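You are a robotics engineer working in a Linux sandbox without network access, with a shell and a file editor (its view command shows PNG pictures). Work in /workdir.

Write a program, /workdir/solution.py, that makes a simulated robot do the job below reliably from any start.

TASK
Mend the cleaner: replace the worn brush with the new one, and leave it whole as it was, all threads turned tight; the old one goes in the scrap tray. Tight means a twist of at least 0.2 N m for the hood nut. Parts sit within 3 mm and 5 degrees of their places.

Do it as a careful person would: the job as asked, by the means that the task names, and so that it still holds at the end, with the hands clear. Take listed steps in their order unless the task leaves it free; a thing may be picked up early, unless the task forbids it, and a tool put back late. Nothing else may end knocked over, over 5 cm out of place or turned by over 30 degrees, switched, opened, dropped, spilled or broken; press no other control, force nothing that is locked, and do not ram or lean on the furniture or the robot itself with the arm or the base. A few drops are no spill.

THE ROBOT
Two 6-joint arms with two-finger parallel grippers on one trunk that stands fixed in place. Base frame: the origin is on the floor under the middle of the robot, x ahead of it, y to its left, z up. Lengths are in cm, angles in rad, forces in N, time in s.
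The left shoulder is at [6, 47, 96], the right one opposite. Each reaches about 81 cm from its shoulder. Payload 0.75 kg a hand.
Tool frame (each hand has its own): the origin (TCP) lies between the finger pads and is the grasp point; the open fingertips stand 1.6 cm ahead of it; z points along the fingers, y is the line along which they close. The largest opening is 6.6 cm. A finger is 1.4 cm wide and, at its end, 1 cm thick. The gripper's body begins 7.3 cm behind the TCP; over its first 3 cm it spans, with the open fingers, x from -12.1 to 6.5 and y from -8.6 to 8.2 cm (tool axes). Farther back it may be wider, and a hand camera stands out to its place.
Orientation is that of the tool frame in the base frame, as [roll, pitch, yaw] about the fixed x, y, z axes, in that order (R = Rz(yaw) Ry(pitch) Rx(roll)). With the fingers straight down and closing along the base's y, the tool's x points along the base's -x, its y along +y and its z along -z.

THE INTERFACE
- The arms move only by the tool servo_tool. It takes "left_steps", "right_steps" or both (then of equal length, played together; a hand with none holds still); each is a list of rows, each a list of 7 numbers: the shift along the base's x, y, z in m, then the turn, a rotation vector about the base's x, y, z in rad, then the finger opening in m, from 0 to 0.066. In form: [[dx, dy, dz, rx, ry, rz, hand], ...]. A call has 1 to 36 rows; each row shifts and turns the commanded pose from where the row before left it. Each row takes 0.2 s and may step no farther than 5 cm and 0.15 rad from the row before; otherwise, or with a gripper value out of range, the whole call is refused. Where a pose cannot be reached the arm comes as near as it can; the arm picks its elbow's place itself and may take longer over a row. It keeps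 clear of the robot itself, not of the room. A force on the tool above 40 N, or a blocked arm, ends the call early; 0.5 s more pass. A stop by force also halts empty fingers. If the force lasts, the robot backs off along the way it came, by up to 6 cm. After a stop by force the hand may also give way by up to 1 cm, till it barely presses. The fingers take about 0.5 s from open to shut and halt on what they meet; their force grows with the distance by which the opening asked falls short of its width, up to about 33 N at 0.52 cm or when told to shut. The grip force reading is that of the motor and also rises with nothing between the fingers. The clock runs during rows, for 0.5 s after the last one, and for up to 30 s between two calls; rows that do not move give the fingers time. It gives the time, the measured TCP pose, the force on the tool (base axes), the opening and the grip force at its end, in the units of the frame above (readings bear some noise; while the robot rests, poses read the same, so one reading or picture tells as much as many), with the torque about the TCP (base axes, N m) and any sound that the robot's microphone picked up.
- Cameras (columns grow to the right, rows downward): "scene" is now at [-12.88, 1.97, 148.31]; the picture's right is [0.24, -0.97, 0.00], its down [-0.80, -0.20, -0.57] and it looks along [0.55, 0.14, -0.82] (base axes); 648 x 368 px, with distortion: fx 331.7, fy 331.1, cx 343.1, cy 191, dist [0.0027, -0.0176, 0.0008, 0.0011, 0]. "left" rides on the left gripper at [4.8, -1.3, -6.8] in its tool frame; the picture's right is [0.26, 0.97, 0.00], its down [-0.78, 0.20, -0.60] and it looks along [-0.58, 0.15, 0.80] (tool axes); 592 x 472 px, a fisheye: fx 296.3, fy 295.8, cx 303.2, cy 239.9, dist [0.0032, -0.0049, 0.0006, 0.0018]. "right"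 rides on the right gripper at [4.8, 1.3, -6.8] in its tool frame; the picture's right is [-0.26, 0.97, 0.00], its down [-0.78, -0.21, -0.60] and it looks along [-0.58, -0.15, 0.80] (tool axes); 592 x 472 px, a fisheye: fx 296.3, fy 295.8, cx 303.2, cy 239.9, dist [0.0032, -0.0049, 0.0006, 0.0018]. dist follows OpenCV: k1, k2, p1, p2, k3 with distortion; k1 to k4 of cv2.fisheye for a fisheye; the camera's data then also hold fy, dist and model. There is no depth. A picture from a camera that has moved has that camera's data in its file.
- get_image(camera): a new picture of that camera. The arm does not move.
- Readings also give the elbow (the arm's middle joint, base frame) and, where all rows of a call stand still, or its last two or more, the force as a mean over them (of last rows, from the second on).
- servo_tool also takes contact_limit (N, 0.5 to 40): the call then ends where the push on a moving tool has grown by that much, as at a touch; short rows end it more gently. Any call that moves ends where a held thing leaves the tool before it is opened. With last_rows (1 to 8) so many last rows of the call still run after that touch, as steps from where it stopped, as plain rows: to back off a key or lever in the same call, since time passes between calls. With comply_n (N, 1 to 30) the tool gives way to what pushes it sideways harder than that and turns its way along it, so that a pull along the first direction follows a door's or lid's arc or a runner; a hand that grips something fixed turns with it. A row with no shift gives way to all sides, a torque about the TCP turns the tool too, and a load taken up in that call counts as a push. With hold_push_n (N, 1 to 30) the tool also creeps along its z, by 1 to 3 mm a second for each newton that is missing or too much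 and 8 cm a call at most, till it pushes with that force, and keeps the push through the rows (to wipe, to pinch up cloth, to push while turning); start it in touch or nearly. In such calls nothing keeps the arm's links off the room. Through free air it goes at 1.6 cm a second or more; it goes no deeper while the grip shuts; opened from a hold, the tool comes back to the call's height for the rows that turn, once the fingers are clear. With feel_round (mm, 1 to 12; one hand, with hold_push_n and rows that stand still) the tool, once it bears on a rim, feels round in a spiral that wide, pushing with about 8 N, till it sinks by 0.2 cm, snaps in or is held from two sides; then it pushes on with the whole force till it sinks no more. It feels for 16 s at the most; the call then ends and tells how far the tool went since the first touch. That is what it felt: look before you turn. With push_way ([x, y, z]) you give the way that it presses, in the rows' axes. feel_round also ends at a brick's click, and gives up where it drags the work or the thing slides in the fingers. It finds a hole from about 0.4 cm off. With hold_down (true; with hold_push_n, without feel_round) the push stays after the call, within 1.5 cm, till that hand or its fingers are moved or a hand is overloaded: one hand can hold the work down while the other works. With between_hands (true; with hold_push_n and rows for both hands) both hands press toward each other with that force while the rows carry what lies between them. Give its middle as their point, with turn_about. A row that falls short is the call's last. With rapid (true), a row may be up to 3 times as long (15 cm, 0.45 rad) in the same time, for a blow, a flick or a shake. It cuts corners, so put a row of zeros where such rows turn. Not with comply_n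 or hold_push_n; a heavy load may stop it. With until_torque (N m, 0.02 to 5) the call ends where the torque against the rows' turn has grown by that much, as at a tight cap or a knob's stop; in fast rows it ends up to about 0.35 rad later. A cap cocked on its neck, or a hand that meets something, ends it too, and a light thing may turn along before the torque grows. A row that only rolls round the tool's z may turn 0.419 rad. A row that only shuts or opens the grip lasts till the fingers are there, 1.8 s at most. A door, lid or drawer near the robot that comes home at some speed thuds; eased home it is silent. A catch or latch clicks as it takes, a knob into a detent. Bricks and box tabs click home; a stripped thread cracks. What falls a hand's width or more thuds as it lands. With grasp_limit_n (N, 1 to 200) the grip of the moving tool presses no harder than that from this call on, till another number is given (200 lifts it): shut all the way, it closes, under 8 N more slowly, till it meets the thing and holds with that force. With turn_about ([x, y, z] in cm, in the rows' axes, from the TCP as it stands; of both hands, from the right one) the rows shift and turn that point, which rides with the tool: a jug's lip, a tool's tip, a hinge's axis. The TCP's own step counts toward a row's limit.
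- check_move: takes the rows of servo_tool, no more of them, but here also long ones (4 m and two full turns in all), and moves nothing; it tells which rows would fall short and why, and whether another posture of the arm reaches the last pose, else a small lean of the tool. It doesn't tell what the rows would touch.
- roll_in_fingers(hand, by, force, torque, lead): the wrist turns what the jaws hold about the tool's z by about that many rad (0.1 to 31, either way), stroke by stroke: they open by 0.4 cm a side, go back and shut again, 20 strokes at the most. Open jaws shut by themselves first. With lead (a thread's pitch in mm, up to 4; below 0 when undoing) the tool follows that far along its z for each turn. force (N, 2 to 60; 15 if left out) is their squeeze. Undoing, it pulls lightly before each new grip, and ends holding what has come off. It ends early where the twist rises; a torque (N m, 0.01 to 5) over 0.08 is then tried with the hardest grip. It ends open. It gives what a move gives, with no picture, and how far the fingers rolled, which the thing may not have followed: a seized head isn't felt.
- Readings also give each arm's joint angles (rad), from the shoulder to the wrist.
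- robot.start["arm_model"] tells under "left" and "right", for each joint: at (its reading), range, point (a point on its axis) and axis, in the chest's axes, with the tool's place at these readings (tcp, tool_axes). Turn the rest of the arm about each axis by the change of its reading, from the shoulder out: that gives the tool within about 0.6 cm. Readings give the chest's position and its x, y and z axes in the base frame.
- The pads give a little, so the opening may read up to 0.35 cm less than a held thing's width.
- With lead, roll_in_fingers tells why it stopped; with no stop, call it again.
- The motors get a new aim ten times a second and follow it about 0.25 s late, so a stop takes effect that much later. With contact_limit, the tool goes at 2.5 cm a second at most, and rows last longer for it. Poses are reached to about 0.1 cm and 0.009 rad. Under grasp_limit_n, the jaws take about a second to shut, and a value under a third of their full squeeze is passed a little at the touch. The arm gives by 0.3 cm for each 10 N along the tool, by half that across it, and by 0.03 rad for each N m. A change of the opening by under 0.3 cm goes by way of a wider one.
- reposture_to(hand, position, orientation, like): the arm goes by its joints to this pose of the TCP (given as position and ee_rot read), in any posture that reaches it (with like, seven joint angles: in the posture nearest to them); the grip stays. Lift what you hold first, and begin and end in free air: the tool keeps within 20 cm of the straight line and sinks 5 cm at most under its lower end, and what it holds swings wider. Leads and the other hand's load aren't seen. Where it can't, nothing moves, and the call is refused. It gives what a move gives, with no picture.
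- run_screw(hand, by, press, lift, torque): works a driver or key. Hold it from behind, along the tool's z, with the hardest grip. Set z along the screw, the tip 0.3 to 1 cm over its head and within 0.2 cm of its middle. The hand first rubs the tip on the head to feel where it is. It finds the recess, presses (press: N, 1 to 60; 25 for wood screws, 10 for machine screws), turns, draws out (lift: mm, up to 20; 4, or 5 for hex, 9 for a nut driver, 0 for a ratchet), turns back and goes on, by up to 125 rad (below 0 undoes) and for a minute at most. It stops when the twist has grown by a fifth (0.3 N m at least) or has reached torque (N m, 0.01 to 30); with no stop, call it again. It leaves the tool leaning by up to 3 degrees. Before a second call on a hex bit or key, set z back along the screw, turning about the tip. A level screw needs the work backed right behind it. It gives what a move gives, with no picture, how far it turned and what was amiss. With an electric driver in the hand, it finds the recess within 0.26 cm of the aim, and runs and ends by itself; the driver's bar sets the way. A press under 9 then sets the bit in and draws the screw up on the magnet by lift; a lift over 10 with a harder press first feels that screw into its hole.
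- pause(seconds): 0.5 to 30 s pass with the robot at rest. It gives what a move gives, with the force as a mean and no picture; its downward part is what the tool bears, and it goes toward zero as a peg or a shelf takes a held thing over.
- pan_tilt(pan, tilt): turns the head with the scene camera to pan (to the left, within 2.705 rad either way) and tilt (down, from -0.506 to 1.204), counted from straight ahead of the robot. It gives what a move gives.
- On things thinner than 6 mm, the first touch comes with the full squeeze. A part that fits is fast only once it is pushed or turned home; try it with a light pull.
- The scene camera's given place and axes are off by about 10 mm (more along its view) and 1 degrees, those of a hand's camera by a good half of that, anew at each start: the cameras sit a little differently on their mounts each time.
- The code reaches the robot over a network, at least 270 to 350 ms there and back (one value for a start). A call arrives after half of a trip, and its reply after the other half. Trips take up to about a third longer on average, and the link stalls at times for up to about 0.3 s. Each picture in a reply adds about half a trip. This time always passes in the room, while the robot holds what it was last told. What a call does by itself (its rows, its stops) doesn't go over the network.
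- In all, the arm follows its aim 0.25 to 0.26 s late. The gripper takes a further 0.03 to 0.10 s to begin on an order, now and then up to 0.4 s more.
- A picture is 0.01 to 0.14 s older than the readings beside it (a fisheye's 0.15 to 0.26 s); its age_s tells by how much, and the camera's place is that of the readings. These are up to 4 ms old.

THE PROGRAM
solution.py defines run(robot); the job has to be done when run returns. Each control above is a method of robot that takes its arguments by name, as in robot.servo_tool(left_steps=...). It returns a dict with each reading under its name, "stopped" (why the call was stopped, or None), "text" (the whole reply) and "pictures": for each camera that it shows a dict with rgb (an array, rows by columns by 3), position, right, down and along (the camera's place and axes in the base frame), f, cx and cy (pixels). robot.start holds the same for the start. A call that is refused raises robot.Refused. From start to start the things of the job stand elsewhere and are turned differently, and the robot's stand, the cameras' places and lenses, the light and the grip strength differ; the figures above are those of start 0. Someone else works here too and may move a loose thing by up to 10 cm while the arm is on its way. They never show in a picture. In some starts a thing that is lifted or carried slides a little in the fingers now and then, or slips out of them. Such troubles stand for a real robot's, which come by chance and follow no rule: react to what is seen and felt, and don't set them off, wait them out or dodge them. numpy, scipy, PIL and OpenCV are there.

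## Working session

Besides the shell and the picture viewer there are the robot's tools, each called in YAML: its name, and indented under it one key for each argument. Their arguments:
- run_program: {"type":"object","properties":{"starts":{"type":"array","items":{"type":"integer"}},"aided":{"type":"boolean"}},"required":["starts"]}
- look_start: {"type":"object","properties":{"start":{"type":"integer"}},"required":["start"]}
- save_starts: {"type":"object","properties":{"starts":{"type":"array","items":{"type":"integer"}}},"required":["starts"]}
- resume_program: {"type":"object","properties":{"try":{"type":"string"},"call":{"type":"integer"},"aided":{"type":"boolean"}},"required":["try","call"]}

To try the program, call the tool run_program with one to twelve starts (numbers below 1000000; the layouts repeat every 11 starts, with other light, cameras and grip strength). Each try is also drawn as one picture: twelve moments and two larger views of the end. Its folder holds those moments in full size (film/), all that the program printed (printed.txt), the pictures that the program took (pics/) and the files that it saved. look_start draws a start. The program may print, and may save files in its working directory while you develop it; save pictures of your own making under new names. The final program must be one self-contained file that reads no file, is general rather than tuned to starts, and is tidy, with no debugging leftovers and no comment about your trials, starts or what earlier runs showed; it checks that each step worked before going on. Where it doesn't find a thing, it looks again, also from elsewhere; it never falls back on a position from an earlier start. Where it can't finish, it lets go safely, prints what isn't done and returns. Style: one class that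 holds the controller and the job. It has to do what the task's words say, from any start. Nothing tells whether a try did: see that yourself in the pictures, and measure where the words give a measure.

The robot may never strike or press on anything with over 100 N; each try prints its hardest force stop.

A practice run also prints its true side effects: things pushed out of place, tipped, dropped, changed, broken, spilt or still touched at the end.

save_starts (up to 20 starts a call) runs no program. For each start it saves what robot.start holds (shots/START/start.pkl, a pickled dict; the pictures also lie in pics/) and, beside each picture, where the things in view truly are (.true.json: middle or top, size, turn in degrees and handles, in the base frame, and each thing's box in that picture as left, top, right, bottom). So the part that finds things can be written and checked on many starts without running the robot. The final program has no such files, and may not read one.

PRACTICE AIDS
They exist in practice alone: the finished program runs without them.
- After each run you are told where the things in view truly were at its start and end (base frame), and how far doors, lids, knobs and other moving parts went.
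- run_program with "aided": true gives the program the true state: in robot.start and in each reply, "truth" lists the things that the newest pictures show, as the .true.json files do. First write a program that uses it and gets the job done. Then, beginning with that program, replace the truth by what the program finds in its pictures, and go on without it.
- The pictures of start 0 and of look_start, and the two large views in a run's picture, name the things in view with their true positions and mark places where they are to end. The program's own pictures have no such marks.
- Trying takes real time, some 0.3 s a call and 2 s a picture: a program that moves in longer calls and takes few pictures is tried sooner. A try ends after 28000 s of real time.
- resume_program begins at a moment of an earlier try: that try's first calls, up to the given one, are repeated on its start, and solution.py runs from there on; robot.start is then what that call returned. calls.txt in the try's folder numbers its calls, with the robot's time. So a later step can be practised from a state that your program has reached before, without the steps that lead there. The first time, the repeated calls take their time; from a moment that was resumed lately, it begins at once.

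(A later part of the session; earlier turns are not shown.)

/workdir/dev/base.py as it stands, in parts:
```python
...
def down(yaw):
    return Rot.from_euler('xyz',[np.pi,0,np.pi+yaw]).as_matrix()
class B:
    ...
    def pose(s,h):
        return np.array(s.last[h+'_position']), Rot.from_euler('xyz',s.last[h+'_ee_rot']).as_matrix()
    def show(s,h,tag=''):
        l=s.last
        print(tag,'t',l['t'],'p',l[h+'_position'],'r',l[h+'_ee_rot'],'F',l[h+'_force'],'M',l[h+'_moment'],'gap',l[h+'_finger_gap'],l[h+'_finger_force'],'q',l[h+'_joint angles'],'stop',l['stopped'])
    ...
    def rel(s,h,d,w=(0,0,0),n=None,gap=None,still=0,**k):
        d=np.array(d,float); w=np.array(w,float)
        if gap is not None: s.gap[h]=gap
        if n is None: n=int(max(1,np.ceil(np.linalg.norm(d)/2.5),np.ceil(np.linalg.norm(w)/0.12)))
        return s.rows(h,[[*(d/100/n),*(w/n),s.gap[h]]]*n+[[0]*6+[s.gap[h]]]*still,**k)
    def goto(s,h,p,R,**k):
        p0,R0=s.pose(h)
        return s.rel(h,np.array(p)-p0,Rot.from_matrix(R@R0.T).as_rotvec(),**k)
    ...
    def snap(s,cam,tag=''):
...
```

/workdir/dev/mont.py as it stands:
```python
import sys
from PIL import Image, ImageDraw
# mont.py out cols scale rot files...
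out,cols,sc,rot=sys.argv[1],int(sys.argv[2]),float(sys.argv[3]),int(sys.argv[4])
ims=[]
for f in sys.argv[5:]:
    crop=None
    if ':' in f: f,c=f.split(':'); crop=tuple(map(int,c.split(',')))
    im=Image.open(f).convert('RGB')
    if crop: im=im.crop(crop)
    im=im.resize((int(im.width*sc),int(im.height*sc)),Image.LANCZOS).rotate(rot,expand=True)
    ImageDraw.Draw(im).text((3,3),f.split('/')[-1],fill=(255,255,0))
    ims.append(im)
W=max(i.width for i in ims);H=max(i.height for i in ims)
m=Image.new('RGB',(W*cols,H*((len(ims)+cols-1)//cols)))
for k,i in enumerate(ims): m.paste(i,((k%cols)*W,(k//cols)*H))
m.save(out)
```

View /workdir/pics/a.png

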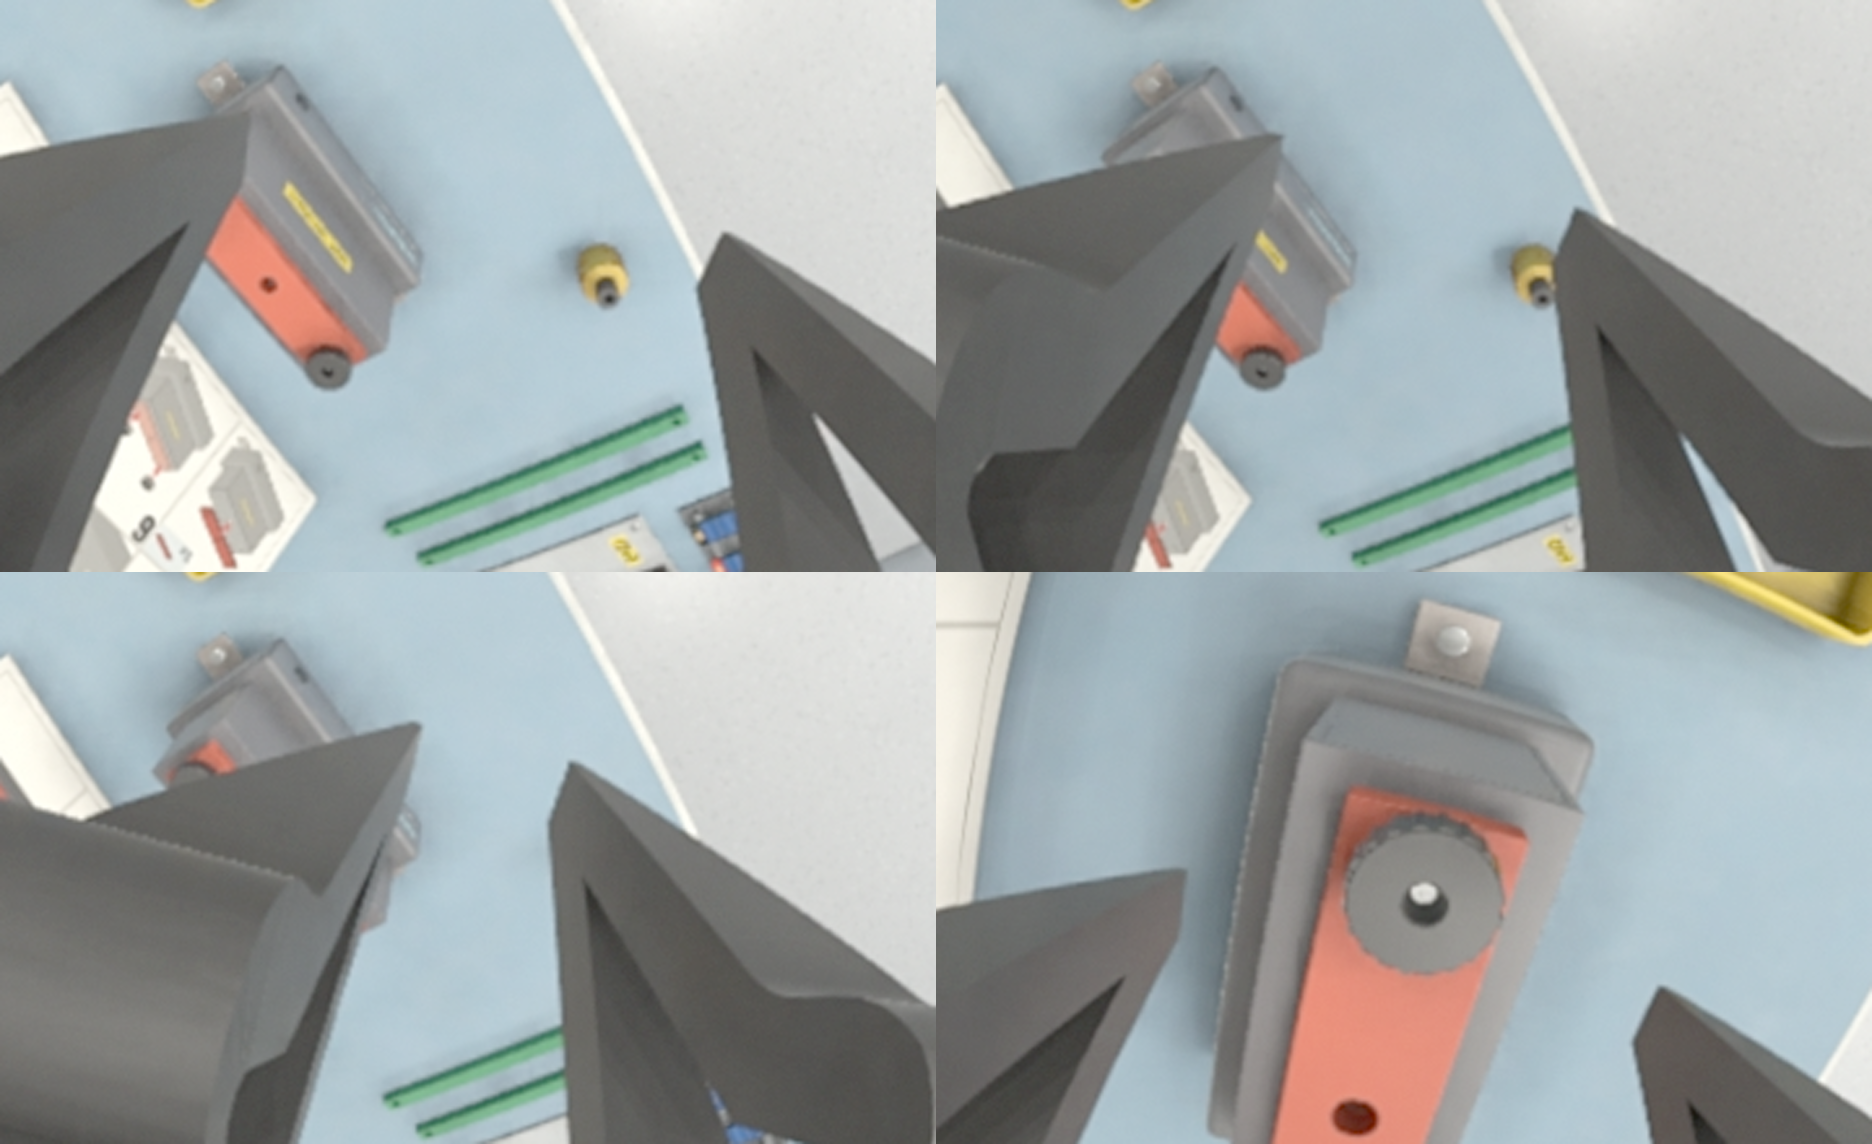

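```bash
cd /workdir
cat > solution.py <<'EOF'
import sys, os
sys.path.insert(0,'/workdir/dev')
from base import *
def run(robot):
    b=B(robot)
    T={t['name']:t for t in robot.start['truth']}
    C=np.array(T['splash guard']['centre']); 
    u=np.array([1,1,0])/2**.5; v=np.array([-1,1,0])/2**.5
    b.goto('right',[25,-25,108],down(0))
    b.goto('left',[22,72,108],down(np.radians(45)))
    for g in [0.066,0.05,0.035,0.02,0.008]:
        b.rel('left',[0,0,0],n=4,gap=g); b.snap('left','gap')
    b.gap['left']=0.066
    b.goto('left',C+[0,0,16],down(np.radians(45)))
    b.goto('left',C+[0,0,8],down(np.radians(45)),still=2); b.show('left'); b.snap('left','view')
    for a in [1.2,-1.2,-1.2,-1.2,-1.0,1.0,1.2,1.2]:
        p,R=b.pose('left')
        b.rel('left',[0,0,0],[0,0,a],still=2); b.show('left'); b.snap('left','view')
    for d in [-u*4,u*1,u*.2,u*.2,-u*.2,-u*.2,v*.2,v*.2,-v*.2,-v*.2,[0,0,-2],[0,0,-.2],[0,0,.2],[0,0,2]]:
        b.rel('left',d,still=2); b.show('left'); b.snap('left','step')
EOF
```

```text
(no output)
```

run_program:
  starts: [0,1,2,3,7,8]
  aided: true

```text
start 0: the program ran to its end; ended at 86 s after 59 calls; force stops 0; side effects: none; picture: runs/005_start0/film.png
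truly, at the start (base frame, cm): new brush middle [52.4, 38.8, 76.3], turned 24.0 degrees; brush hood middle [52.0, 18.7, 81.3], turned -135.0 degrees; splash guard middle [52.0, 18.7, 84.8], turned -135.0 degrees; hood nut middle [55.9, 22.7, 85.9], turned -135.0 degrees; hood nut middle [48.0, 14.8, 85.9], turned -135.0 degrees; scrap top [34.3, 11.0, 74.4], turned -135.0 degrees; scrap tray middle [34.3, 11.0, 75.2], turned -135.0 degrees; leaflet middle [69.9, 2.6, 87.3], turned -142.0 degrees
truly, at the end (base frame, cm): new brush middle [52.4, 38.8, 76.3], turned 24.0 degrees; bearing bridge middle [52.0, 18.7, 83.7], turned -135.0 degrees; brush hood middle [52.0, 18.7, 81.3], turned -135.0 degrees; splash guard middle [52.0, 18.7, 84.8], turned -135.0 degrees; hood nut middle [55.9, 22.7, 85.9], turned -135.0 degrees; hood nut middle [48.0, 14.8, 85.9], turned -135.0 degrees; scrap top [34.3, 11.0, 74.4], turned -135.0 degrees; scrap tray middle [34.3, 11.0, 75.2], turned -135.0 degrees; leaflet middle [69.9, 2.6, 87.3], turned -142.0 degrees; hold-down bar middle [73.2, 40.0, 74.6], turned -46.0 degrees; hold-down bar middle [76.7, 43.5, 74.6], turned -45.0 degrees
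3, -0.002, -2.354] F [11.1, -6.2, -1.8] M [0.09, 0.06, -0.03] gap 6.6 0.0 q [0.553, 0.73, 0.0, 0.935, -0.003, 1.503, 1.339] stop None
 t 59.4 p [49.09, 16.0, 91.69] r [3.114, 0.0, -2.355] F [15.5, -12.1, 0.4] M [0.17, 0.1, -0.03] gap 6.6 0.0 q [0.625, 0.695, 0.0, 0.997, -0.003, 1.477, 1.41] stop None
 t 61.4 p [49.61, 16.8, 91.76] r [3.117, 0.001, -2.345] F [-2.7, 1.6, -4.2] M [-0.05, -0.22, 0.0] gap 6.6 0.1 q [0.607, 0.693, 0.0, 0.995, -0.003, 1.477, 1.401] stop None
 t 63.4 p [49.56, 16.66, 92.01] r [3.12, 0.001, -2.35] F [-2.5, 1.5, -4.9] M [-0.28, -0.23, 0.04] gap 6.6 0.1 q [0.607, 0.693, 0.0, 0.99, -0.003, 1.48, 1.4] stop None
 t 65.4 p [49.75, 16.7, 92.17] r [3.126, 0.001, -2.347] F [-6.6, 3.9, -4.6] M [-0.26, -0.22, 0.01] gap 6.6 0.1 q [0.606, 0.691, 0.0, 0.984, -0.003, 1.482, 1.4] stop None
 t 67.3 p [49.77, 16.7, 92.22] r [3.126, 0.001, -2.347] F [-7.1, 3.8, -3.5] M [-0.25, -0.22, 0.0] gap 6.6 0.1 q [0.606, 0.691, 0.0, 0.983, -0.003, 1.484, 1.4] stop None
 t 69.3 p [49.82, 16.71, 92.31] r [3.126, 0.003, -2.347] F [1.0, -0.3, -0.9] M [-0.11, 0.01, -0.05] gap 6.6 0.1 q [0.606, 0.691, 0.0, 0.981, -0.005, 1.484, 1.4] stop None
 t 71.2 p [49.7, 16.7, 92.01] r [3.121, 0.0, -2.347] F [13.0, -9.4, 1.5] M [0.14, 0.32, 0.02] gap 6.6 0.1 q [0.606, 0.691, 0.0, 0.991, -0.005, 1.48, 1.4] stop None
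 t 73.2 p [49.54, 17.03, 91.62] r [3.115, 0.0, -2.348] F [16.1, -11.4, 0.5] M [0.12, 0.28, -0.01] gap 6.6 0.0 q [0.606, 0.688, 0.0, 1.009, -0.005, 1.473, 1.4] stop None
 t 75.1 p [49.54, 17.03, 91.66] r [3.115, 0.002, -2.348] F [1.7, -2.1, -3.4] M [-0.09, 0.0, 0.02] gap 6.6 0.1 q [0.606, 0.688, 0.0, 1.009, -0.005, 1.471, 1.4] stop None
 t 77.1 p [49.76, 16.74, 92.26] r [3.125, 0.005, -2.351] F [-6.9, 5.1, -3.7] M [-0.25, -0.23, -0.01] gap 6.6 0.0 q [0.607, 0.686, 0.0, 0.991, -0.005, 1.478, 1.4] stop None
 t 79.1 p [49.83, 16.78, 91.02] r [3.141, 0.005, -2.349] F [2.9, -2.3, 3.0] M [0.15, 0.29, 0.03] gap 6.6 0.2 q [0.607, 0.688, 0.0, 1.031, -0.005, 1.424, 1.4] stop None
 t 81.1 p [49.83, 16.73, 90.79] r [-3.141, 0.005, -2.349] F [2.0, -0.9, 4.2] M [0.12, 0.32, 0.0] gap 6.6 0.0 q [0.607, 0.688, 0.0, 1.037, -0.005, 1.417, 1.4] stop None
 t 83.1 p [49.81, 16.74, 90.76] r [3.141, 0.005, -2.349] F [-5.6, 5.2, 0.0] M [-0.18, -0.22, 0.0] gap 6.6 0.1 q [0.607, 0.688, 0.0, 1.037, -0.005, 1.417, 1.4] stop None
 t 85.0 p [49.65, 16.86, 92.05] r [3.122, 0.005, -2.35] F [-4.6, 3.9, -3.2] M [-0.21, -0.24, -0.02] gap 6.6 0.1 q [0.607, 0.688, 0.0, 0.997, -0.005, 1.477, 1.4] stop None

start 1: the program ran to its end; ended at 91 s after 59 calls; force stops 0; side effects: none; picture: runs/005_start1/film.png
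truly, at the start (base frame, cm): new brush middle [42.3, 15.6, 76.3], turned 53.0 degrees; brush hood middle [52.0, 11.7, 81.3], turned -135.0 degrees; splash guard middle [52.0, 11.7, 84.8], turned -135.0 degrees; hood nut middle [55.9, 15.6, 85.9], turned -135.0 degrees; hood nut middle [48.0, 7.7, 85.9], turned -135.0 degrees; scrap top [34.3, 3.9, 74.4], turned -135.0 degrees; scrap tray middle [34.3, 3.9, 75.2], turned -135.0 degrees
truly, at the end (base frame, cm): new brush middle [42.3, 15.6, 76.3], turned 53.0 degrees; bearing bridge middle [52.0, 11.7, 83.7], turned -135.0 degrees; brush hood middle [52.0, 11.7, 81.3], turned -135.0 degrees; splash guard middle [52.0, 11.7, 84.8], turned -135.0 degrees; hood nut middle [55.9, 15.6, 85.9], turned -135.0 degrees; hood nut middle [48.0, 7.7, 85.9], turned -135.0 degrees; scrap top [34.3, 3.9, 74.4], turned -135.0 degrees; scrap tray middle [34.3, 3.9, 75.2], turned -135.0 degrees; leaflet middle [77.2, -6.7, 87.3], turned -119.0 degrees; hold-down bar middle [73.2, 32.9, 74.6], turned -46.0 degrees; hold-down bar middle [76.7, 36.4, 74.6], turned -45.0 degrees
 0.0] gap 6.58 0.0 q [0.654, 0.976, 0.0, 0.464, -0.005, 1.717, 1.74] stop None
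 t 61.6 p [48.8, 8.95, 91.18] r [3.117, 0.012, -2.061] F [20.4, -17.5, 1.0] M [0.09, 0.28, -0.03] gap 6.58 0.0 q [0.73, 0.942, 0.0, 0.552, -0.005, 1.674, 1.808] stop None
 t 63.7 p [49.52, 9.91, 91.29] r [3.121, 0.011, -2.051] F [-1.4, 1.2, -4.3] M [-0.25, -0.14, 0.01] gap 6.58 0.0 q [0.71, 0.939, 0.0, 0.552, -0.007, 1.672, 1.799] stop None
 t 66.0 p [49.52, 9.78, 91.65] r [3.127, 0.011, -2.054] F [-5.8, 4.5, -4.4] M [-0.26, -0.16, 0.02] gap 6.58 0.0 q [0.71, 0.937, 0.0, 0.543, -0.007, 1.677, 1.796] stop None
 t 68.1 p [49.7, 9.9, 91.6] r [3.127, 0.011, -2.054] F [13.6, -12.0, 2.4] M [0.15, 0.24, 0.04] gap 6.58 0.0 q [0.707, 0.937, 0.0, 0.541, -0.007, 1.677, 1.792] stop None
 t 70.5 p [49.7, 9.91, 91.63] r [3.127, 0.011, -2.054] F [0.1, -0.1, -2.9] M [-0.12, -0.14, 0.02] gap 6.58 0.1 q [0.707, 0.937, 0.0, 0.543, -0.007, 1.677, 1.792] stop None
 t 72.7 p [49.58, 9.94, 91.64] r [3.125, 0.011, -2.054] F [15.5, -12.6, 2.3] M [0.13, 0.26, -0.01] gap 6.58 0.1 q [0.707, 0.937, 0.0, 0.545, -0.007, 1.676, 1.792] stop None
 t 74.9 p [49.54, 9.98, 91.2] r [3.119, 0.012, -2.055] F [21.0, -17.4, 0.6] M [0.13, 0.22, -0.02] gap 6.58 0.1 q [0.707, 0.934, 0.0, 0.567, -0.007, 1.667, 1.792] stop None
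 t 77.1 p [49.3, 10.09, 91.24] r [3.119, 0.012, -2.055] F [20.8, -16.8, 1.3] M [0.11, 0.27, -0.03] gap 6.58 0.1 q [0.707, 0.915, 0.0, 0.604, -0.007, 1.648, 1.792] stop None
 t 79.2 p [49.5, 10.05, 92.05] r [3.133, 0.011, -2.055] F [-8.3, 8.6, -4.1] M [-0.22, -0.17, -0.05] gap 6.58 0.0 q [0.707, 0.911, 0.0, 0.583, -0.007, 1.658, 1.792] stop None
 t 81.3 p [49.55, 9.97, 92.76] r [-3.14, 0.006, -2.052] F [-15.0, 14.2, -3.4] M [-0.22, -0.18, -0.06] gap 6.58 0.1 q [0.707, 0.92, 0.0, 0.543, -0.007, 1.677, 1.792] stop None
 t 83.5 p [49.45, 9.91, 89.46] r [3.123, 0.012, -2.052] F [18.9, -15.4, 0.7] M [0.13, 0.25, -0.02] gap 6.58 0.1 q [0.707, 0.929, 0.0, 0.635, -0.007, 1.599, 1.792] stop None
 t 85.6 p [49.58, 9.82, 89.44] r [3.125, 0.013, -2.056] F [15.1, -12.6, 1.1] M [0.16, 0.23, 0.01] gap 6.58 0.0 q [0.707, 0.927, 0.0, 0.637, -0.007, 1.593, 1.792] stop None
 t 87.7 p [49.55, 9.85, 89.41] r [3.123, 0.013, -2.056] F [14.2, -12.0, -0.5] M [-0.03, -0.01, -0.01] gap 6.58 0.0 q [0.709, 0.927, 0.0, 0.641, -0.007, 1.593, 1.792] stop None
 t 90.0 p [49.57, 9.91, 92.54] r [-3.139, 0.007, -2.055] F [-14.0, 11.1, -2.4] M [-0.19, -0.14, -0.02] gap 6.58 0.0 q [0.709, 0.918, 0.0, 0.548, -0.007, 1.676, 1.794] stop None

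start 2: the program ran to its end; ended at 88 s after 59 calls; force stops 0; side effects: none; picture: runs/005_start2/film.png
truly, at the start (base frame, cm): new brush middle [65.5, 11.0, 76.3], turned -133.0 degrees; brush hood middle [52.0, 11.7, 81.3], turned -135.0 degrees; splash guard middle [52.0, 11.7, 84.8], turned -135.0 degrees; hood nut middle [55.9, 15.6, 85.9], turned -135.0 degrees; hood nut middle [48.0, 7.7, 85.9], turned -135.0 degrees; scrap top [42.9, -0.5, 74.6], turned 5.0 degrees; scrap tray middle [42.9, -0.5, 75.5], turned 5.0 degrees
truly, at the end (base frame, cm): fitted brush middle [53.2, 12.9, 80.7], turned -135.0 degrees; new brush middle [65.5, 11.0, 76.3], turned -133.0 degrees; bearing bridge middle [52.0, 11.7, 83.7], turned -135.0 degrees; brush hood middle [52.0, 11.7, 81.3], turned -135.0 degrees; splash guard middle [52.0, 11.7, 84.8], turned -135.0 degrees; hood nut middle [55.9, 15.6, 85.9], turned -135.0 degrees; hood nut middle [48.0, 7.7, 85.9], turned -135.0 degrees; scrap top [42.9, -0.5, 74.6], turned 5.0 degrees; scrap tray middle [42.9, -0.5, 75.5], turned 5.0 degrees; leaflet middle [76.6, -9.9, 87.3], turned -152.0 degrees; hold-down bar middle [73.2, 32.9, 74.6], turned -46.0 degrees; hold-down bar middle [76.7, 36.4, 74.6], turned -45.0 degrees
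, -0.02] gap 6.54 0.0 q [0.663, 0.993, 0.0, 0.414, -0.028, 1.758, 2.77] stop None
 t 60.2 p [48.63, 8.91, 91.26] r [-3.127, 0.049, -1.033] F [20.3, -19.4, 1.8] M [0.09, 0.26, -0.01] gap 6.54 0.1 q [0.738, 0.972, 0.0, 0.489, -0.028, 1.723, 2.841] stop None
 t 62.3 p [49.38, 9.73, 91.64] r [-3.126, 0.047, -1.028] F [-3.2, 3.7, -5.0] M [-0.29, -0.17, 0.01] gap 6.54 0.0 q [0.719, 0.969, 0.0, 0.489, -0.028, 1.723, 2.829] stop None
 t 64.4 p [49.52, 9.84, 91.87] r [-3.124, 0.04, -1.028] F [-6.5, 5.4, -4.9] M [-0.23, -0.2, 0.02] gap 6.54 0.1 q [0.717, 0.967, 0.0, 0.478, -0.028, 1.728, 2.826] stop None
 t 66.5 p [49.61, 10.03, 91.95] r [-3.124, 0.04, -1.028] F [-0.7, 0.8, -2.7] M [-0.14, -0.03, 0.03] gap 6.54 0.0 q [0.714, 0.967, 0.0, 0.478, -0.028, 1.73, 2.822] stop None
 t 68.6 p [49.62, 10.03, 91.99] r [-3.124, 0.038, -1.028] F [10.6, -10.6, 1.0] M [0.07, 0.13, 0.01] gap 6.54 0.0 q [0.714, 0.967, 0.0, 0.476, -0.028, 1.73, 2.822] stop None
 t 70.7 p [49.48, 9.79, 92.17] r [-3.122, 0.036, -1.028] F [9.3, -7.0, 1.0] M [0.08, 0.14, -0.01] gap 6.54 0.1 q [0.716, 0.965, 0.0, 0.473, -0.028, 1.731, 2.824] stop None
 t 72.8 p [49.36, 10.11, 91.43] r [-3.128, 0.049, -1.029] F [21.4, -17.9, 1.3] M [0.14, 0.28, 0.0] gap 6.54 0.1 q [0.716, 0.96, 0.0, 0.51, -0.028, 1.714, 2.824] stop None
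 t 74.9 p [49.22, 10.08, 91.46] r [-3.128, 0.049, -1.031] F [21.6, -18.0, 2.4] M [0.22, 0.23, -0.01] gap 6.54 0.0 q [0.716, 0.937, 0.0, 0.55, -0.03, 1.695, 2.824] stop None
 t 77.0 p [49.27, 9.99, 92.28] r [-3.122, 0.034, -1.029] F [-9.8, 9.3, -5.0] M [-0.18, -0.18, -0.01] gap 6.54 0.0 q [0.716, 0.934, 0.0, 0.529, -0.03, 1.705, 2.826] stop None
 t 79.0 p [49.49, 9.88, 92.86] r [-3.118, 0.024, -1.028] F [-16.2, 14.0, -4.5] M [-0.2, -0.17, 0.01] gap 6.54 0.0 q [0.716, 0.942, 0.0, 0.492, -0.03, 1.723, 2.826] stop None
 t 81.2 p [49.3, 9.84, 89.56] r [-3.124, 0.049, -1.03] F [19.9, -17.0, 0.2] M [0.2, 0.23, -0.03] gap 6.54 0.0 q [0.717, 0.949, 0.0, 0.593, -0.03, 1.641, 2.826] stop None
 t 83.3 p [49.43, 9.94, 89.33] r [-3.123, 0.047, -1.03] F [13.8, -12.0, -0.4] M [0.11, 0.2, 0.01] gap 6.54 0.0 q [0.717, 0.949, 0.0, 0.597, -0.03, 1.634, 2.827] stop None
 t 85.4 p [49.42, 9.94, 89.38] r [-3.123, 0.047, -1.03] F [3.6, -2.6, -3.8] M [-0.17, -0.17, -0.05] gap 6.54 0.0 q [0.717, 0.948, 0.0, 0.599, -0.03, 1.635, 2.827] stop None
 t 87.5 p [49.47, 9.92, 92.82] r [-3.118, 0.025, -1.027] F [-16.7, 14.7, -4.2] M [-0.24, -0.19, 0.02] gap 6.54 0.1 q [0.717, 0.944, 0.0, 0.49, -0.03, 1.723, 2.827] stop None

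start 3: the program ran to its end; ended at 89 s after 59 calls; force stops 0; side effects: none; picture: runs/005_start3/film.png
truly, at the start (base frame, cm): new brush middle [48.3, 27.8, 76.3], turned -99.0 degrees; brush hood middle [52.0, 18.8, 81.3], turned -135.0 degrees; splash guard middle [52.0, 18.8, 84.8], turned -135.0 degrees; hood nut middle [55.9, 22.7, 85.9], turned -135.0 degrees; hood nut middle [48.0, 14.8, 85.9], turned -135.0 degrees; scrap top [41.5, 9.4, 74.8], turned 154.0 degrees; scrap tray middle [41.5, 9.3, 75.6], turned 154.0 degrees; leaflet middle [71.0, -2.0, 87.3], turned -118.0 degrees
truly, at the end (base frame, cm): new brush middle [48.3, 27.8, 76.3], turned -99.0 degrees; bearing bridge middle [52.0, 18.8, 83.7], turned -135.0 degrees; brush hood middle [52.0, 18.8, 81.3], turned -135.0 degrees; splash guard middle [52.0, 18.8, 84.8], turned -135.0 degrees; hood nut middle [55.9, 22.7, 85.9], turned -135.0 degrees; hood nut middle [48.0, 14.8, 85.9], turned -135.0 degrees; scrap top [41.5, 9.4, 74.8], turned 154.0 degrees; scrap tray middle [41.5, 9.3, 75.6], turned 154.0 degrees; leaflet middle [71.0, -2.0, 87.3], turned -118.0 degrees; hold-down bar middle [73.2, 40.0, 74.6], turned -46.0 degrees; hold-down bar middle [76.7, 43.5, 74.6], turned -45.0 degrees
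[-0.25, -0.24, 0.01] gap 6.59 0.1 q [0.55, 0.721, 0.0, 0.946, -0.003, 1.492, 1.332] stop None
 t 61.2 p [49.08, 15.99, 91.7] r [3.12, 0.004, -2.365] F [17.4, -13.1, 1.0] M [0.1, 0.26, 0.05] gap 6.59 0.1 q [0.627, 0.691, 0.0, 1.004, -0.005, 1.468, 1.403] stop None
 t 63.4 p [49.8, 16.78, 91.9] r [3.13, 0.004, -2.358] F [-6.3, 4.6, -5.1] M [-0.23, -0.19, 0.02] gap 6.59 0.1 q [0.606, 0.689, 0.0, 0.997, -0.005, 1.47, 1.393] stop None
 t 65.5 p [49.8, 16.74, 92.09] r [3.131, 0.006, -2.359] F [-7.5, 4.7, -4.3] M [-0.2, -0.22, 0.0] gap 6.59 0.1 q [0.606, 0.688, 0.0, 0.991, -0.005, 1.471, 1.389] stop None
 t 67.6 p [49.93, 17.02, 92.17] r [3.131, 0.006, -2.356] F [-6.6, 4.1, -3.6] M [-0.21, -0.21, 0.02] gap 6.59 0.1 q [0.602, 0.688, 0.0, 0.991, -0.005, 1.473, 1.386] stop None
 t 69.6 p [49.95, 17.01, 92.21] r [3.131, 0.006, -2.356] F [7.2, -5.3, -0.1] M [-0.04, 0.04, 0.01] gap 6.59 0.1 q [0.602, 0.688, 0.0, 0.99, -0.005, 1.473, 1.386] stop None
 t 71.7 p [49.94, 16.84, 92.33] r [3.132, 0.005, -2.36] F [8.4, -6.4, -0.4] M [-0.05, 0.05, 0.01] gap 6.59 0.1 q [0.604, 0.688, 0.0, 0.99, -0.005, 1.473, 1.388] stop None
 t 73.8 p [49.56, 16.95, 91.8] r [3.121, 0.003, -2.36] F [17.6, -13.0, 0.2] M [0.13, 0.29, -0.01] gap 6.59 0.1 q [0.606, 0.688, 0.0, 1.005, -0.007, 1.468, 1.388] stop None
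 t 75.9 p [49.54, 17.0, 91.92] r [3.123, 0.003, -2.36] F [17.0, -11.7, 1.5] M [0.15, 0.27, -0.01] gap 6.59 0.0 q [0.606, 0.679, 0.0, 1.021, -0.007, 1.463, 1.388] stop None
 t 78.1 p [49.53, 17.0, 91.95] r [3.123, 0.003, -2.36] F [-1.7, 0.3, -4.4] M [-0.1, -0.06, -0.04] gap 6.59 0.2 q [0.606, 0.677, 0.0, 1.023, -0.007, 1.461, 1.388] stop None
 t 80.2 p [49.79, 16.98, 92.23] r [3.133, 0.004, -2.362] F [-8.7, 7.5, -4.3] M [-0.22, -0.27, 0.05] gap 6.59 0.1 q [0.606, 0.675, 0.0, 1.009, -0.007, 1.466, 1.388] stop None
 t 82.2 p [49.8, 16.77, 91.12] r [-3.136, 0.009, -2.36] F [3.9, -2.3, 3.7] M [0.15, 0.3, -0.01] gap 6.59 0.1 q [0.606, 0.677, 0.0, 1.045, -0.007, 1.412, 1.388] stop None
 t 84.3 p [49.74, 16.94, 90.72] r [-3.138, 0.009, -2.36] F [5.6, -3.6, 4.0] M [0.16, 0.27, 0.0] gap 6.59 0.0 q [0.606, 0.679, 0.0, 1.056, -0.007, 1.403, 1.388] stop None
 t 86.4 p [49.72, 16.95, 90.69] r [-3.139, 0.008, -2.361] F [-1.6, 1.2, -0.7] M [-0.19, -0.24, 0.01] gap 6.59 0.1 q [0.606, 0.679, 0.0, 1.058, -0.007, 1.401, 1.388] stop None
 t 88.5 p [49.54, 16.94, 91.98] r [3.125, 0.006, -2.358] F [-2.8, 2.6, -3.9] M [-0.2, -0.2, -0.01] gap 6.59 0.0 q [0.607, 0.677, 0.0, 1.018, -0.007, 1.461, 1.391] stop None

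start 7: the program ran to its end; ended at 86 s after 59 calls; force stops 0; side effects: none; picture: runs/005_start7/film.png
truly, at the start (base frame, cm): new brush middle [50.6, 28.8, 76.3], turned 52.0 degrees; brush hood middle [55.5, 15.2, 81.3], turned -135.0 degrees; splash guard middle [55.5, 15.2, 84.8], turned -135.0 degrees; hood nut middle [59.5, 19.2, 85.9], turned -135.0 degrees; hood nut middle [51.5, 11.2, 85.9], turned -135.0 degrees; scrap top [42.2, 9.4, 74.6], turned -134.0 degrees; scrap tray middle [42.2, 9.4, 75.5], turned -134.0 degrees
truly, at the end (base frame, cm): new brush middle [50.6, 28.8, 76.3], turned 52.0 degrees; bearing bridge middle [55.5, 15.2, 83.7], turned -135.0 degrees; brush hood middle [55.5, 15.2, 81.3], turned -135.0 degrees; splash guard middle [55.5, 15.2, 84.8], turned -135.0 degrees; hood nut middle [59.5, 19.2, 85.9], turned -135.0 degrees; hood nut middle [51.5, 11.2, 85.9], turned -135.0 degrees; scrap top [42.2, 9.4, 74.6], turned -134.0 degrees; scrap tray middle [42.2, 9.4, 75.5], turned -134.0 degrees; hold-down bar middle [76.7, 36.4, 74.6], turned -46.0 degrees; leaflet middle [80.1, -11.5, 87.3], turned -136.0 degrees; hold-down bar middle [80.3, 40.0, 74.6], turned -45.0 degrees
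62 0.0 q [0.557, 0.946, 0.0, 0.471, -0.003, 1.745, 1.456] stop None
 t 58.9 p [51.24, 13.95, 92.87] r [3.112, 0.006, -2.248] F [12.3, -9.2, -0.7] M [-0.08, 0.06, 0.0] gap 6.62 0.0 q [0.632, 0.874, 0.0, 0.623, -0.007, 1.674, 1.525] stop None
 t 60.9 p [52.01, 14.61, 93.34] r [3.115, 0.007, -2.245] F [-8.6, 5.6, -3.8] M [-0.19, -0.13, -0.02] gap 6.62 0.1 q [0.614, 0.873, 0.0, 0.611, -0.007, 1.684, 1.51] stop None
 t 63.0 p [52.1, 14.64, 93.92] r [3.126, 0.006, -2.246] F [-14.6, 8.8, -5.3] M [-0.21, -0.17, -0.02] gap 6.62 0.1 q [0.614, 0.873, 0.0, 0.592, -0.007, 1.693, 1.506] stop None
 t 65.1 p [52.16, 14.83, 94.03] r [3.128, 0.006, -2.246] F [-15.4, 10.0, -4.6] M [-0.19, -0.12, 0.03] gap 6.62 0.1 q [0.609, 0.873, 0.0, 0.59, -0.007, 1.693, 1.504] stop None
 t 67.0 p [52.17, 14.84, 94.07] r [3.128, 0.006, -2.246] F [-15.4, 10.1, -4.4] M [-0.23, -0.13, -0.02] gap 6.62 0.1 q [0.609, 0.873, 0.0, 0.588, -0.007, 1.693, 1.504] stop None
 t 69.1 p [52.26, 14.72, 93.95] r [3.128, 0.006, -2.246] F [11.7, -8.6, 4.0] M [0.08, 0.22, -0.01] gap 6.62 0.1 q [0.609, 0.874, 0.0, 0.59, -0.007, 1.689, 1.504] stop None
 t 71.2 p [52.17, 14.79, 93.08] r [3.116, 0.005, -2.247] F [17.6, -12.3, 2.4] M [0.06, 0.22, -0.01] gap 6.62 0.0 q [0.611, 0.874, 0.0, 0.616, -0.007, 1.677, 1.504] stop None
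 t 73.2 p [51.95, 15.09, 92.89] r [3.111, 0.005, -2.246] F [23.3, -15.9, 2.5] M [0.1, 0.22, 0.0] gap 6.62 0.0 q [0.611, 0.86, 0.0, 0.649, -0.007, 1.663, 1.504] stop None
 t 75.2 p [52.03, 15.06, 93.28] r [3.116, 0.007, -2.247] F [-7.6, 6.5, -5.4] M [-0.2, -0.16, -0.02] gap 6.62 0.1 q [0.611, 0.86, 0.0, 0.637, -0.007, 1.67, 1.504] stop None
 t 77.2 p [52.24, 14.75, 94.41] r [3.134, 0.01, -2.245] F [-18.9, 13.8, -5.2] M [-0.18, -0.17, -0.06] gap 6.62 0.2 q [0.611, 0.862, 0.0, 0.595, -0.007, 1.691, 1.504] stop None
 t 79.3 p [52.3, 14.85, 91.74] r [3.124, 0.005, -2.246] F [15.0, -10.5, 2.5] M [0.11, 0.25, -0.04] gap 6.62 0.1 q [0.611, 0.866, 0.0, 0.682, -0.007, 1.611, 1.504] stop None
 t 81.3 p [52.34, 14.83, 91.71] r [3.126, 0.005, -2.246] F [9.1, -6.2, 2.8] M [0.11, 0.24, -0.02] gap 6.62 0.1 q [0.611, 0.864, 0.0, 0.684, -0.007, 1.607, 1.504] stop None
 t 83.5 p [52.27, 14.87, 91.78] r [3.122, 0.005, -2.246] F [-11.3, 7.9, -3.9] M [-0.23, -0.2, -0.02] gap 6.62 0.1 q [0.611, 0.864, 0.0, 0.682, -0.007, 1.613, 1.504] stop None
 t 85.5 p [52.13, 14.82, 93.73] r [3.125, 0.007, -2.246] F [-12.7, 9.0, -4.9] M [-0.18, -0.16, 0.0] gap 6.62 0.1 q [0.611, 0.862, 0.0, 0.614, -0.007, 1.681, 1.504] stop None

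start 8: the program ran to its end; ended at 84 s after 59 calls; force stops 0; side effects: none; picture: runs/005_start8/film.png
truly, at the start (base frame, cm): new brush middle [38.0, 9.5, 76.3], turned -131.0 degrees; brush hood middle [52.0, 11.7, 81.3], turned -135.0 degrees; splash guard middle [52.0, 11.7, 84.8], turned -135.0 degrees; hood nut middle [55.9, 15.6, 85.9], turned -135.0 degrees; hood nut middle [48.0, 7.7, 85.9], turned -135.0 degrees; scrap top [52.9, -0.6, 74.4], turned 110.0 degrees; scrap tray middle [52.9, -0.6, 75.2], turned 110.0 degrees
truly, at the end (base frame, cm): fitted brush middle [53.2, 12.9, 80.7], turned -135.0 degrees; new brush middle [38.0, 9.5, 76.3], turned -131.0 degrees; bearing bridge middle [52.0, 11.7, 83.7], turned -135.0 degrees; brush hood middle [52.0, 11.7, 81.3], turned -135.0 degrees; splash guard middle [52.0, 11.7, 84.8], turned -135.0 degrees; hood nut middle [55.9, 15.6, 85.9], turned -135.0 degrees; hood nut middle [48.0, 7.7, 85.9], turned -135.0 degrees; scrap top [52.9, -0.6, 74.4], turned 110.0 degrees; scrap tray middle [52.9, -0.6, 75.2], turned 110.0 degrees; leaflet middle [71.1, -11.3, 87.3], turned -131.0 degrees; hold-down bar middle [73.2, 32.9, 74.6], turned -46.0 degrees; hold-down bar middle [76.7, 36.4, 74.6], turned -45.0 degrees
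gap 6.56 0.1 q [0.658, 0.997, 0.0, 0.393, -0.019, 1.77, 2.665] stop None
 t 57.2 p [48.72, 8.99, 91.3] r [-3.137, 0.046, -1.134] F [21.2, -19.2, 1.4] M [0.11, 0.27, -0.03] gap 6.56 0.0 q [0.735, 0.974, 0.0, 0.489, -0.021, 1.723, 2.738] stop None
 t 59.3 p [49.5, 9.82, 91.62] r [-3.136, 0.043, -1.126] F [-6.1, 5.9, -4.2] M [-0.21, -0.13, 0.0] gap 6.56 0.0 q [0.716, 0.97, 0.0, 0.48, -0.021, 1.726, 2.728] stop None
 t 61.3 p [49.44, 9.82, 91.59] r [-3.136, 0.039, -1.126] F [3.7, -3.2, -2.1] M [-0.12, 0.0, 0.02] gap 6.56 0.0 q [0.714, 0.97, 0.0, 0.482, -0.021, 1.724, 2.724] stop None
 t 63.3 p [49.59, 10.08, 91.71] r [-3.136, 0.039, -1.126] F [-5.7, 5.1, -5.0] M [-0.18, -0.14, 0.01] gap 6.56 0.1 q [0.71, 0.969, 0.0, 0.482, -0.021, 1.724, 2.721] stop None
 t 65.3 p [49.61, 10.07, 91.76] r [-3.136, 0.039, -1.126] F [12.3, -11.2, 0.9] M [0.12, 0.18, 0.02] gap 6.56 0.0 q [0.71, 0.969, 0.0, 0.48, -0.021, 1.726, 2.721] stop None
 t 67.4 p [49.61, 10.07, 91.75] r [-3.136, 0.039, -1.126] F [15.0, -12.6, 2.2] M [0.08, 0.21, -0.01] gap 6.56 0.0 q [0.71, 0.969, 0.0, 0.48, -0.021, 1.726, 2.721] stop None
 t 69.4 p [49.49, 10.1, 91.28] r [-3.139, 0.045, -1.127] F [21.4, -18.8, 1.2] M [0.13, 0.19, -0.03] gap 6.56 0.2 q [0.71, 0.958, 0.0, 0.513, -0.021, 1.709, 2.723] stop None
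 t 71.5 p [49.36, 10.17, 91.4] r [-3.138, 0.046, -1.128] F [22.3, -19.6, 1.8] M [0.12, 0.21, -0.01] gap 6.56 0.1 q [0.71, 0.942, 0.0, 0.546, -0.021, 1.695, 2.723] stop None
 t 73.5 p [49.52, 10.1, 91.97] r [-3.134, 0.04, -1.128] F [-7.6, 7.0, -4.6] M [-0.23, -0.18, -0.03] gap 6.56 0.0 q [0.712, 0.939, 0.0, 0.532, -0.021, 1.702, 2.723] stop None
 t 75.5 p [49.62, 9.98, 92.85] r [-3.13, 0.026, -1.127] F [-15.9, 13.9, -3.9] M [-0.21, -0.16, -0.04] gap 6.56 0.2 q [0.712, 0.942, 0.0, 0.496, -0.021, 1.721, 2.723] stop None
 t 77.5 p [49.64, 10.03, 89.37] r [-3.14, 0.047, -1.127] F [21.6, -17.9, 1.0] M [0.16, 0.21, -0.02] gap 6.56 0.1 q [0.712, 0.951, 0.0, 0.595, -0.023, 1.635, 2.724] stop None
 t 79.5 p [49.69, 10.09, 89.29] r [-3.135, 0.042, -1.128] F [19.0, -15.4, 1.2] M [0.13, 0.19, 0.0] gap 6.56 0.1 q [0.712, 0.949, 0.0, 0.597, -0.023, 1.63, 2.724] stop None
 t 81.5 p [49.46, 10.02, 89.29] r [-3.138, 0.047, -1.127] F [0.6, 0.1, -4.8] M [-0.15, -0.18, 0.02] gap 6.56 0.1 q [0.712, 0.948, 0.0, 0.602, -0.023, 1.634, 2.724] stop None
 t 83.5 p [49.59, 10.06, 92.52] r [-3.129, 0.028, -1.126] F [-14.7, 12.7, -4.2] M [-0.19, -0.17, -0.03] gap 6.56 0.1 q [0.712, 0.941, 0.0, 0.506, -0.023, 1.714, 2.724] stop None
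```

```bash
cd /workdir; head -10 runs/005_start2/printed.txt | cut -c1-220; python3 dev/mont.py pics/a.png 5 0.6 0 runs/005_start2/snap00[1-5]*.png runs/005_start2/snap00[6-9]*.png runs/005_start2/snap01[0-4]*.png
```

```text
 t 29.7 p [52.06, 11.87, 93.22] r [-3.136, 0.009, -2.355] F [-8.1, 6.4, 0.7] M [0.24, 0.15, 0.02] gap 6.54 0.0 q [0.654, 0.979, 0.0, 0.408, -0.007, 1.745, 1.44] stop None
 t 33.6 p [52.01, 11.79, 92.93] r [-3.126, 0.022, -1.157] F [-1.2, 1.1, 1.2] M [0.12, -0.02, -0.01] gap 6.54 0.0 q [0.663, 1.07, 0.0, 0.237, -0.026, 1.843, 2.637] stop None
 t 37.5 p [51.92, 11.63, 92.0] r [3.129, 0.002, -2.354] F [-5.1, 3.3, -4.2] M [-0.08, -0.27, 0.01] gap 6.54 0.0 q [0.658, 1.009, 0.0, 0.396, -0.003, 1.749, 1.443] stop None
 t 41.4 p [52.09, 11.53, 93.02] r [-3.12, -0.013, 2.728] F [-7.1, 5.1, 0.3] M [-0.17, -0.26, 0.0] gap 6.54 0.0 q [0.649, 1.058, 0.0, 0.262, 0.024, 1.829, 0.239] stop None
 t 43.9 p [51.67, 11.69, 93.06] r [-3.113, -0.011, 2.244] F [-6.1, 3.9, 0.5] M [-0.06, -0.16, 0.02] gap 6.54 0.0 q [0.649, 1.061, 0.0, 0.255, 0.026, 1.843, -0.243] stop None
 t 46.4 p [51.57, 11.86, 92.74] r [-3.101, -0.012, 1.859] F [-0.1, 0.4, 0.4] M [0.16, 0.27, 0.0] gap 6.54 0.2 q [0.648, 1.086, 0.0, 0.216, 0.026, 1.873, -0.628] stop None
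 t 50.1 p [51.42, 11.89, 91.46] r [-3.127, -0.037, 2.856] F [2.0, -2.4, -4.9] M [-0.18, -0.05, -0.02] gap 6.54 0.0 q [0.648, 0.991, 0.0, 0.447, 0.026, 1.737, 0.367] stop None
 t 54.1 p [51.66, 11.98, 91.96] r [3.134, 0.006, -2.225] F [-6.5, 5.8, -4.9] M [-0.26, -0.18, 0.0] gap 6.54 0.1 q [0.656, 0.948, 0.0, 0.515, -0.003, 1.688, 1.569] stop None
 t 58.0 p [51.63, 11.97, 92.36] r [-3.124, 0.033, -1.028] F [9.3, -7.0, 1.8] M [0.09, 0.25, -0.02] gap 6.54 0.0 q [0.663, 0.993, 0.0, 0.414, -0.028, 1.758, 2.77] stop None
 t 60.2 p [48.63, 8.91, 91.26] r [-3.127, 0.049, -1.033] F [20.3, -19.4, 1.8] M [0.09, 0.26, -0.01] gap 6.54 0.1 q [0.738, 0.972, 0.0, 0.489, -0.028, 1.723, 2.841] stop None
```

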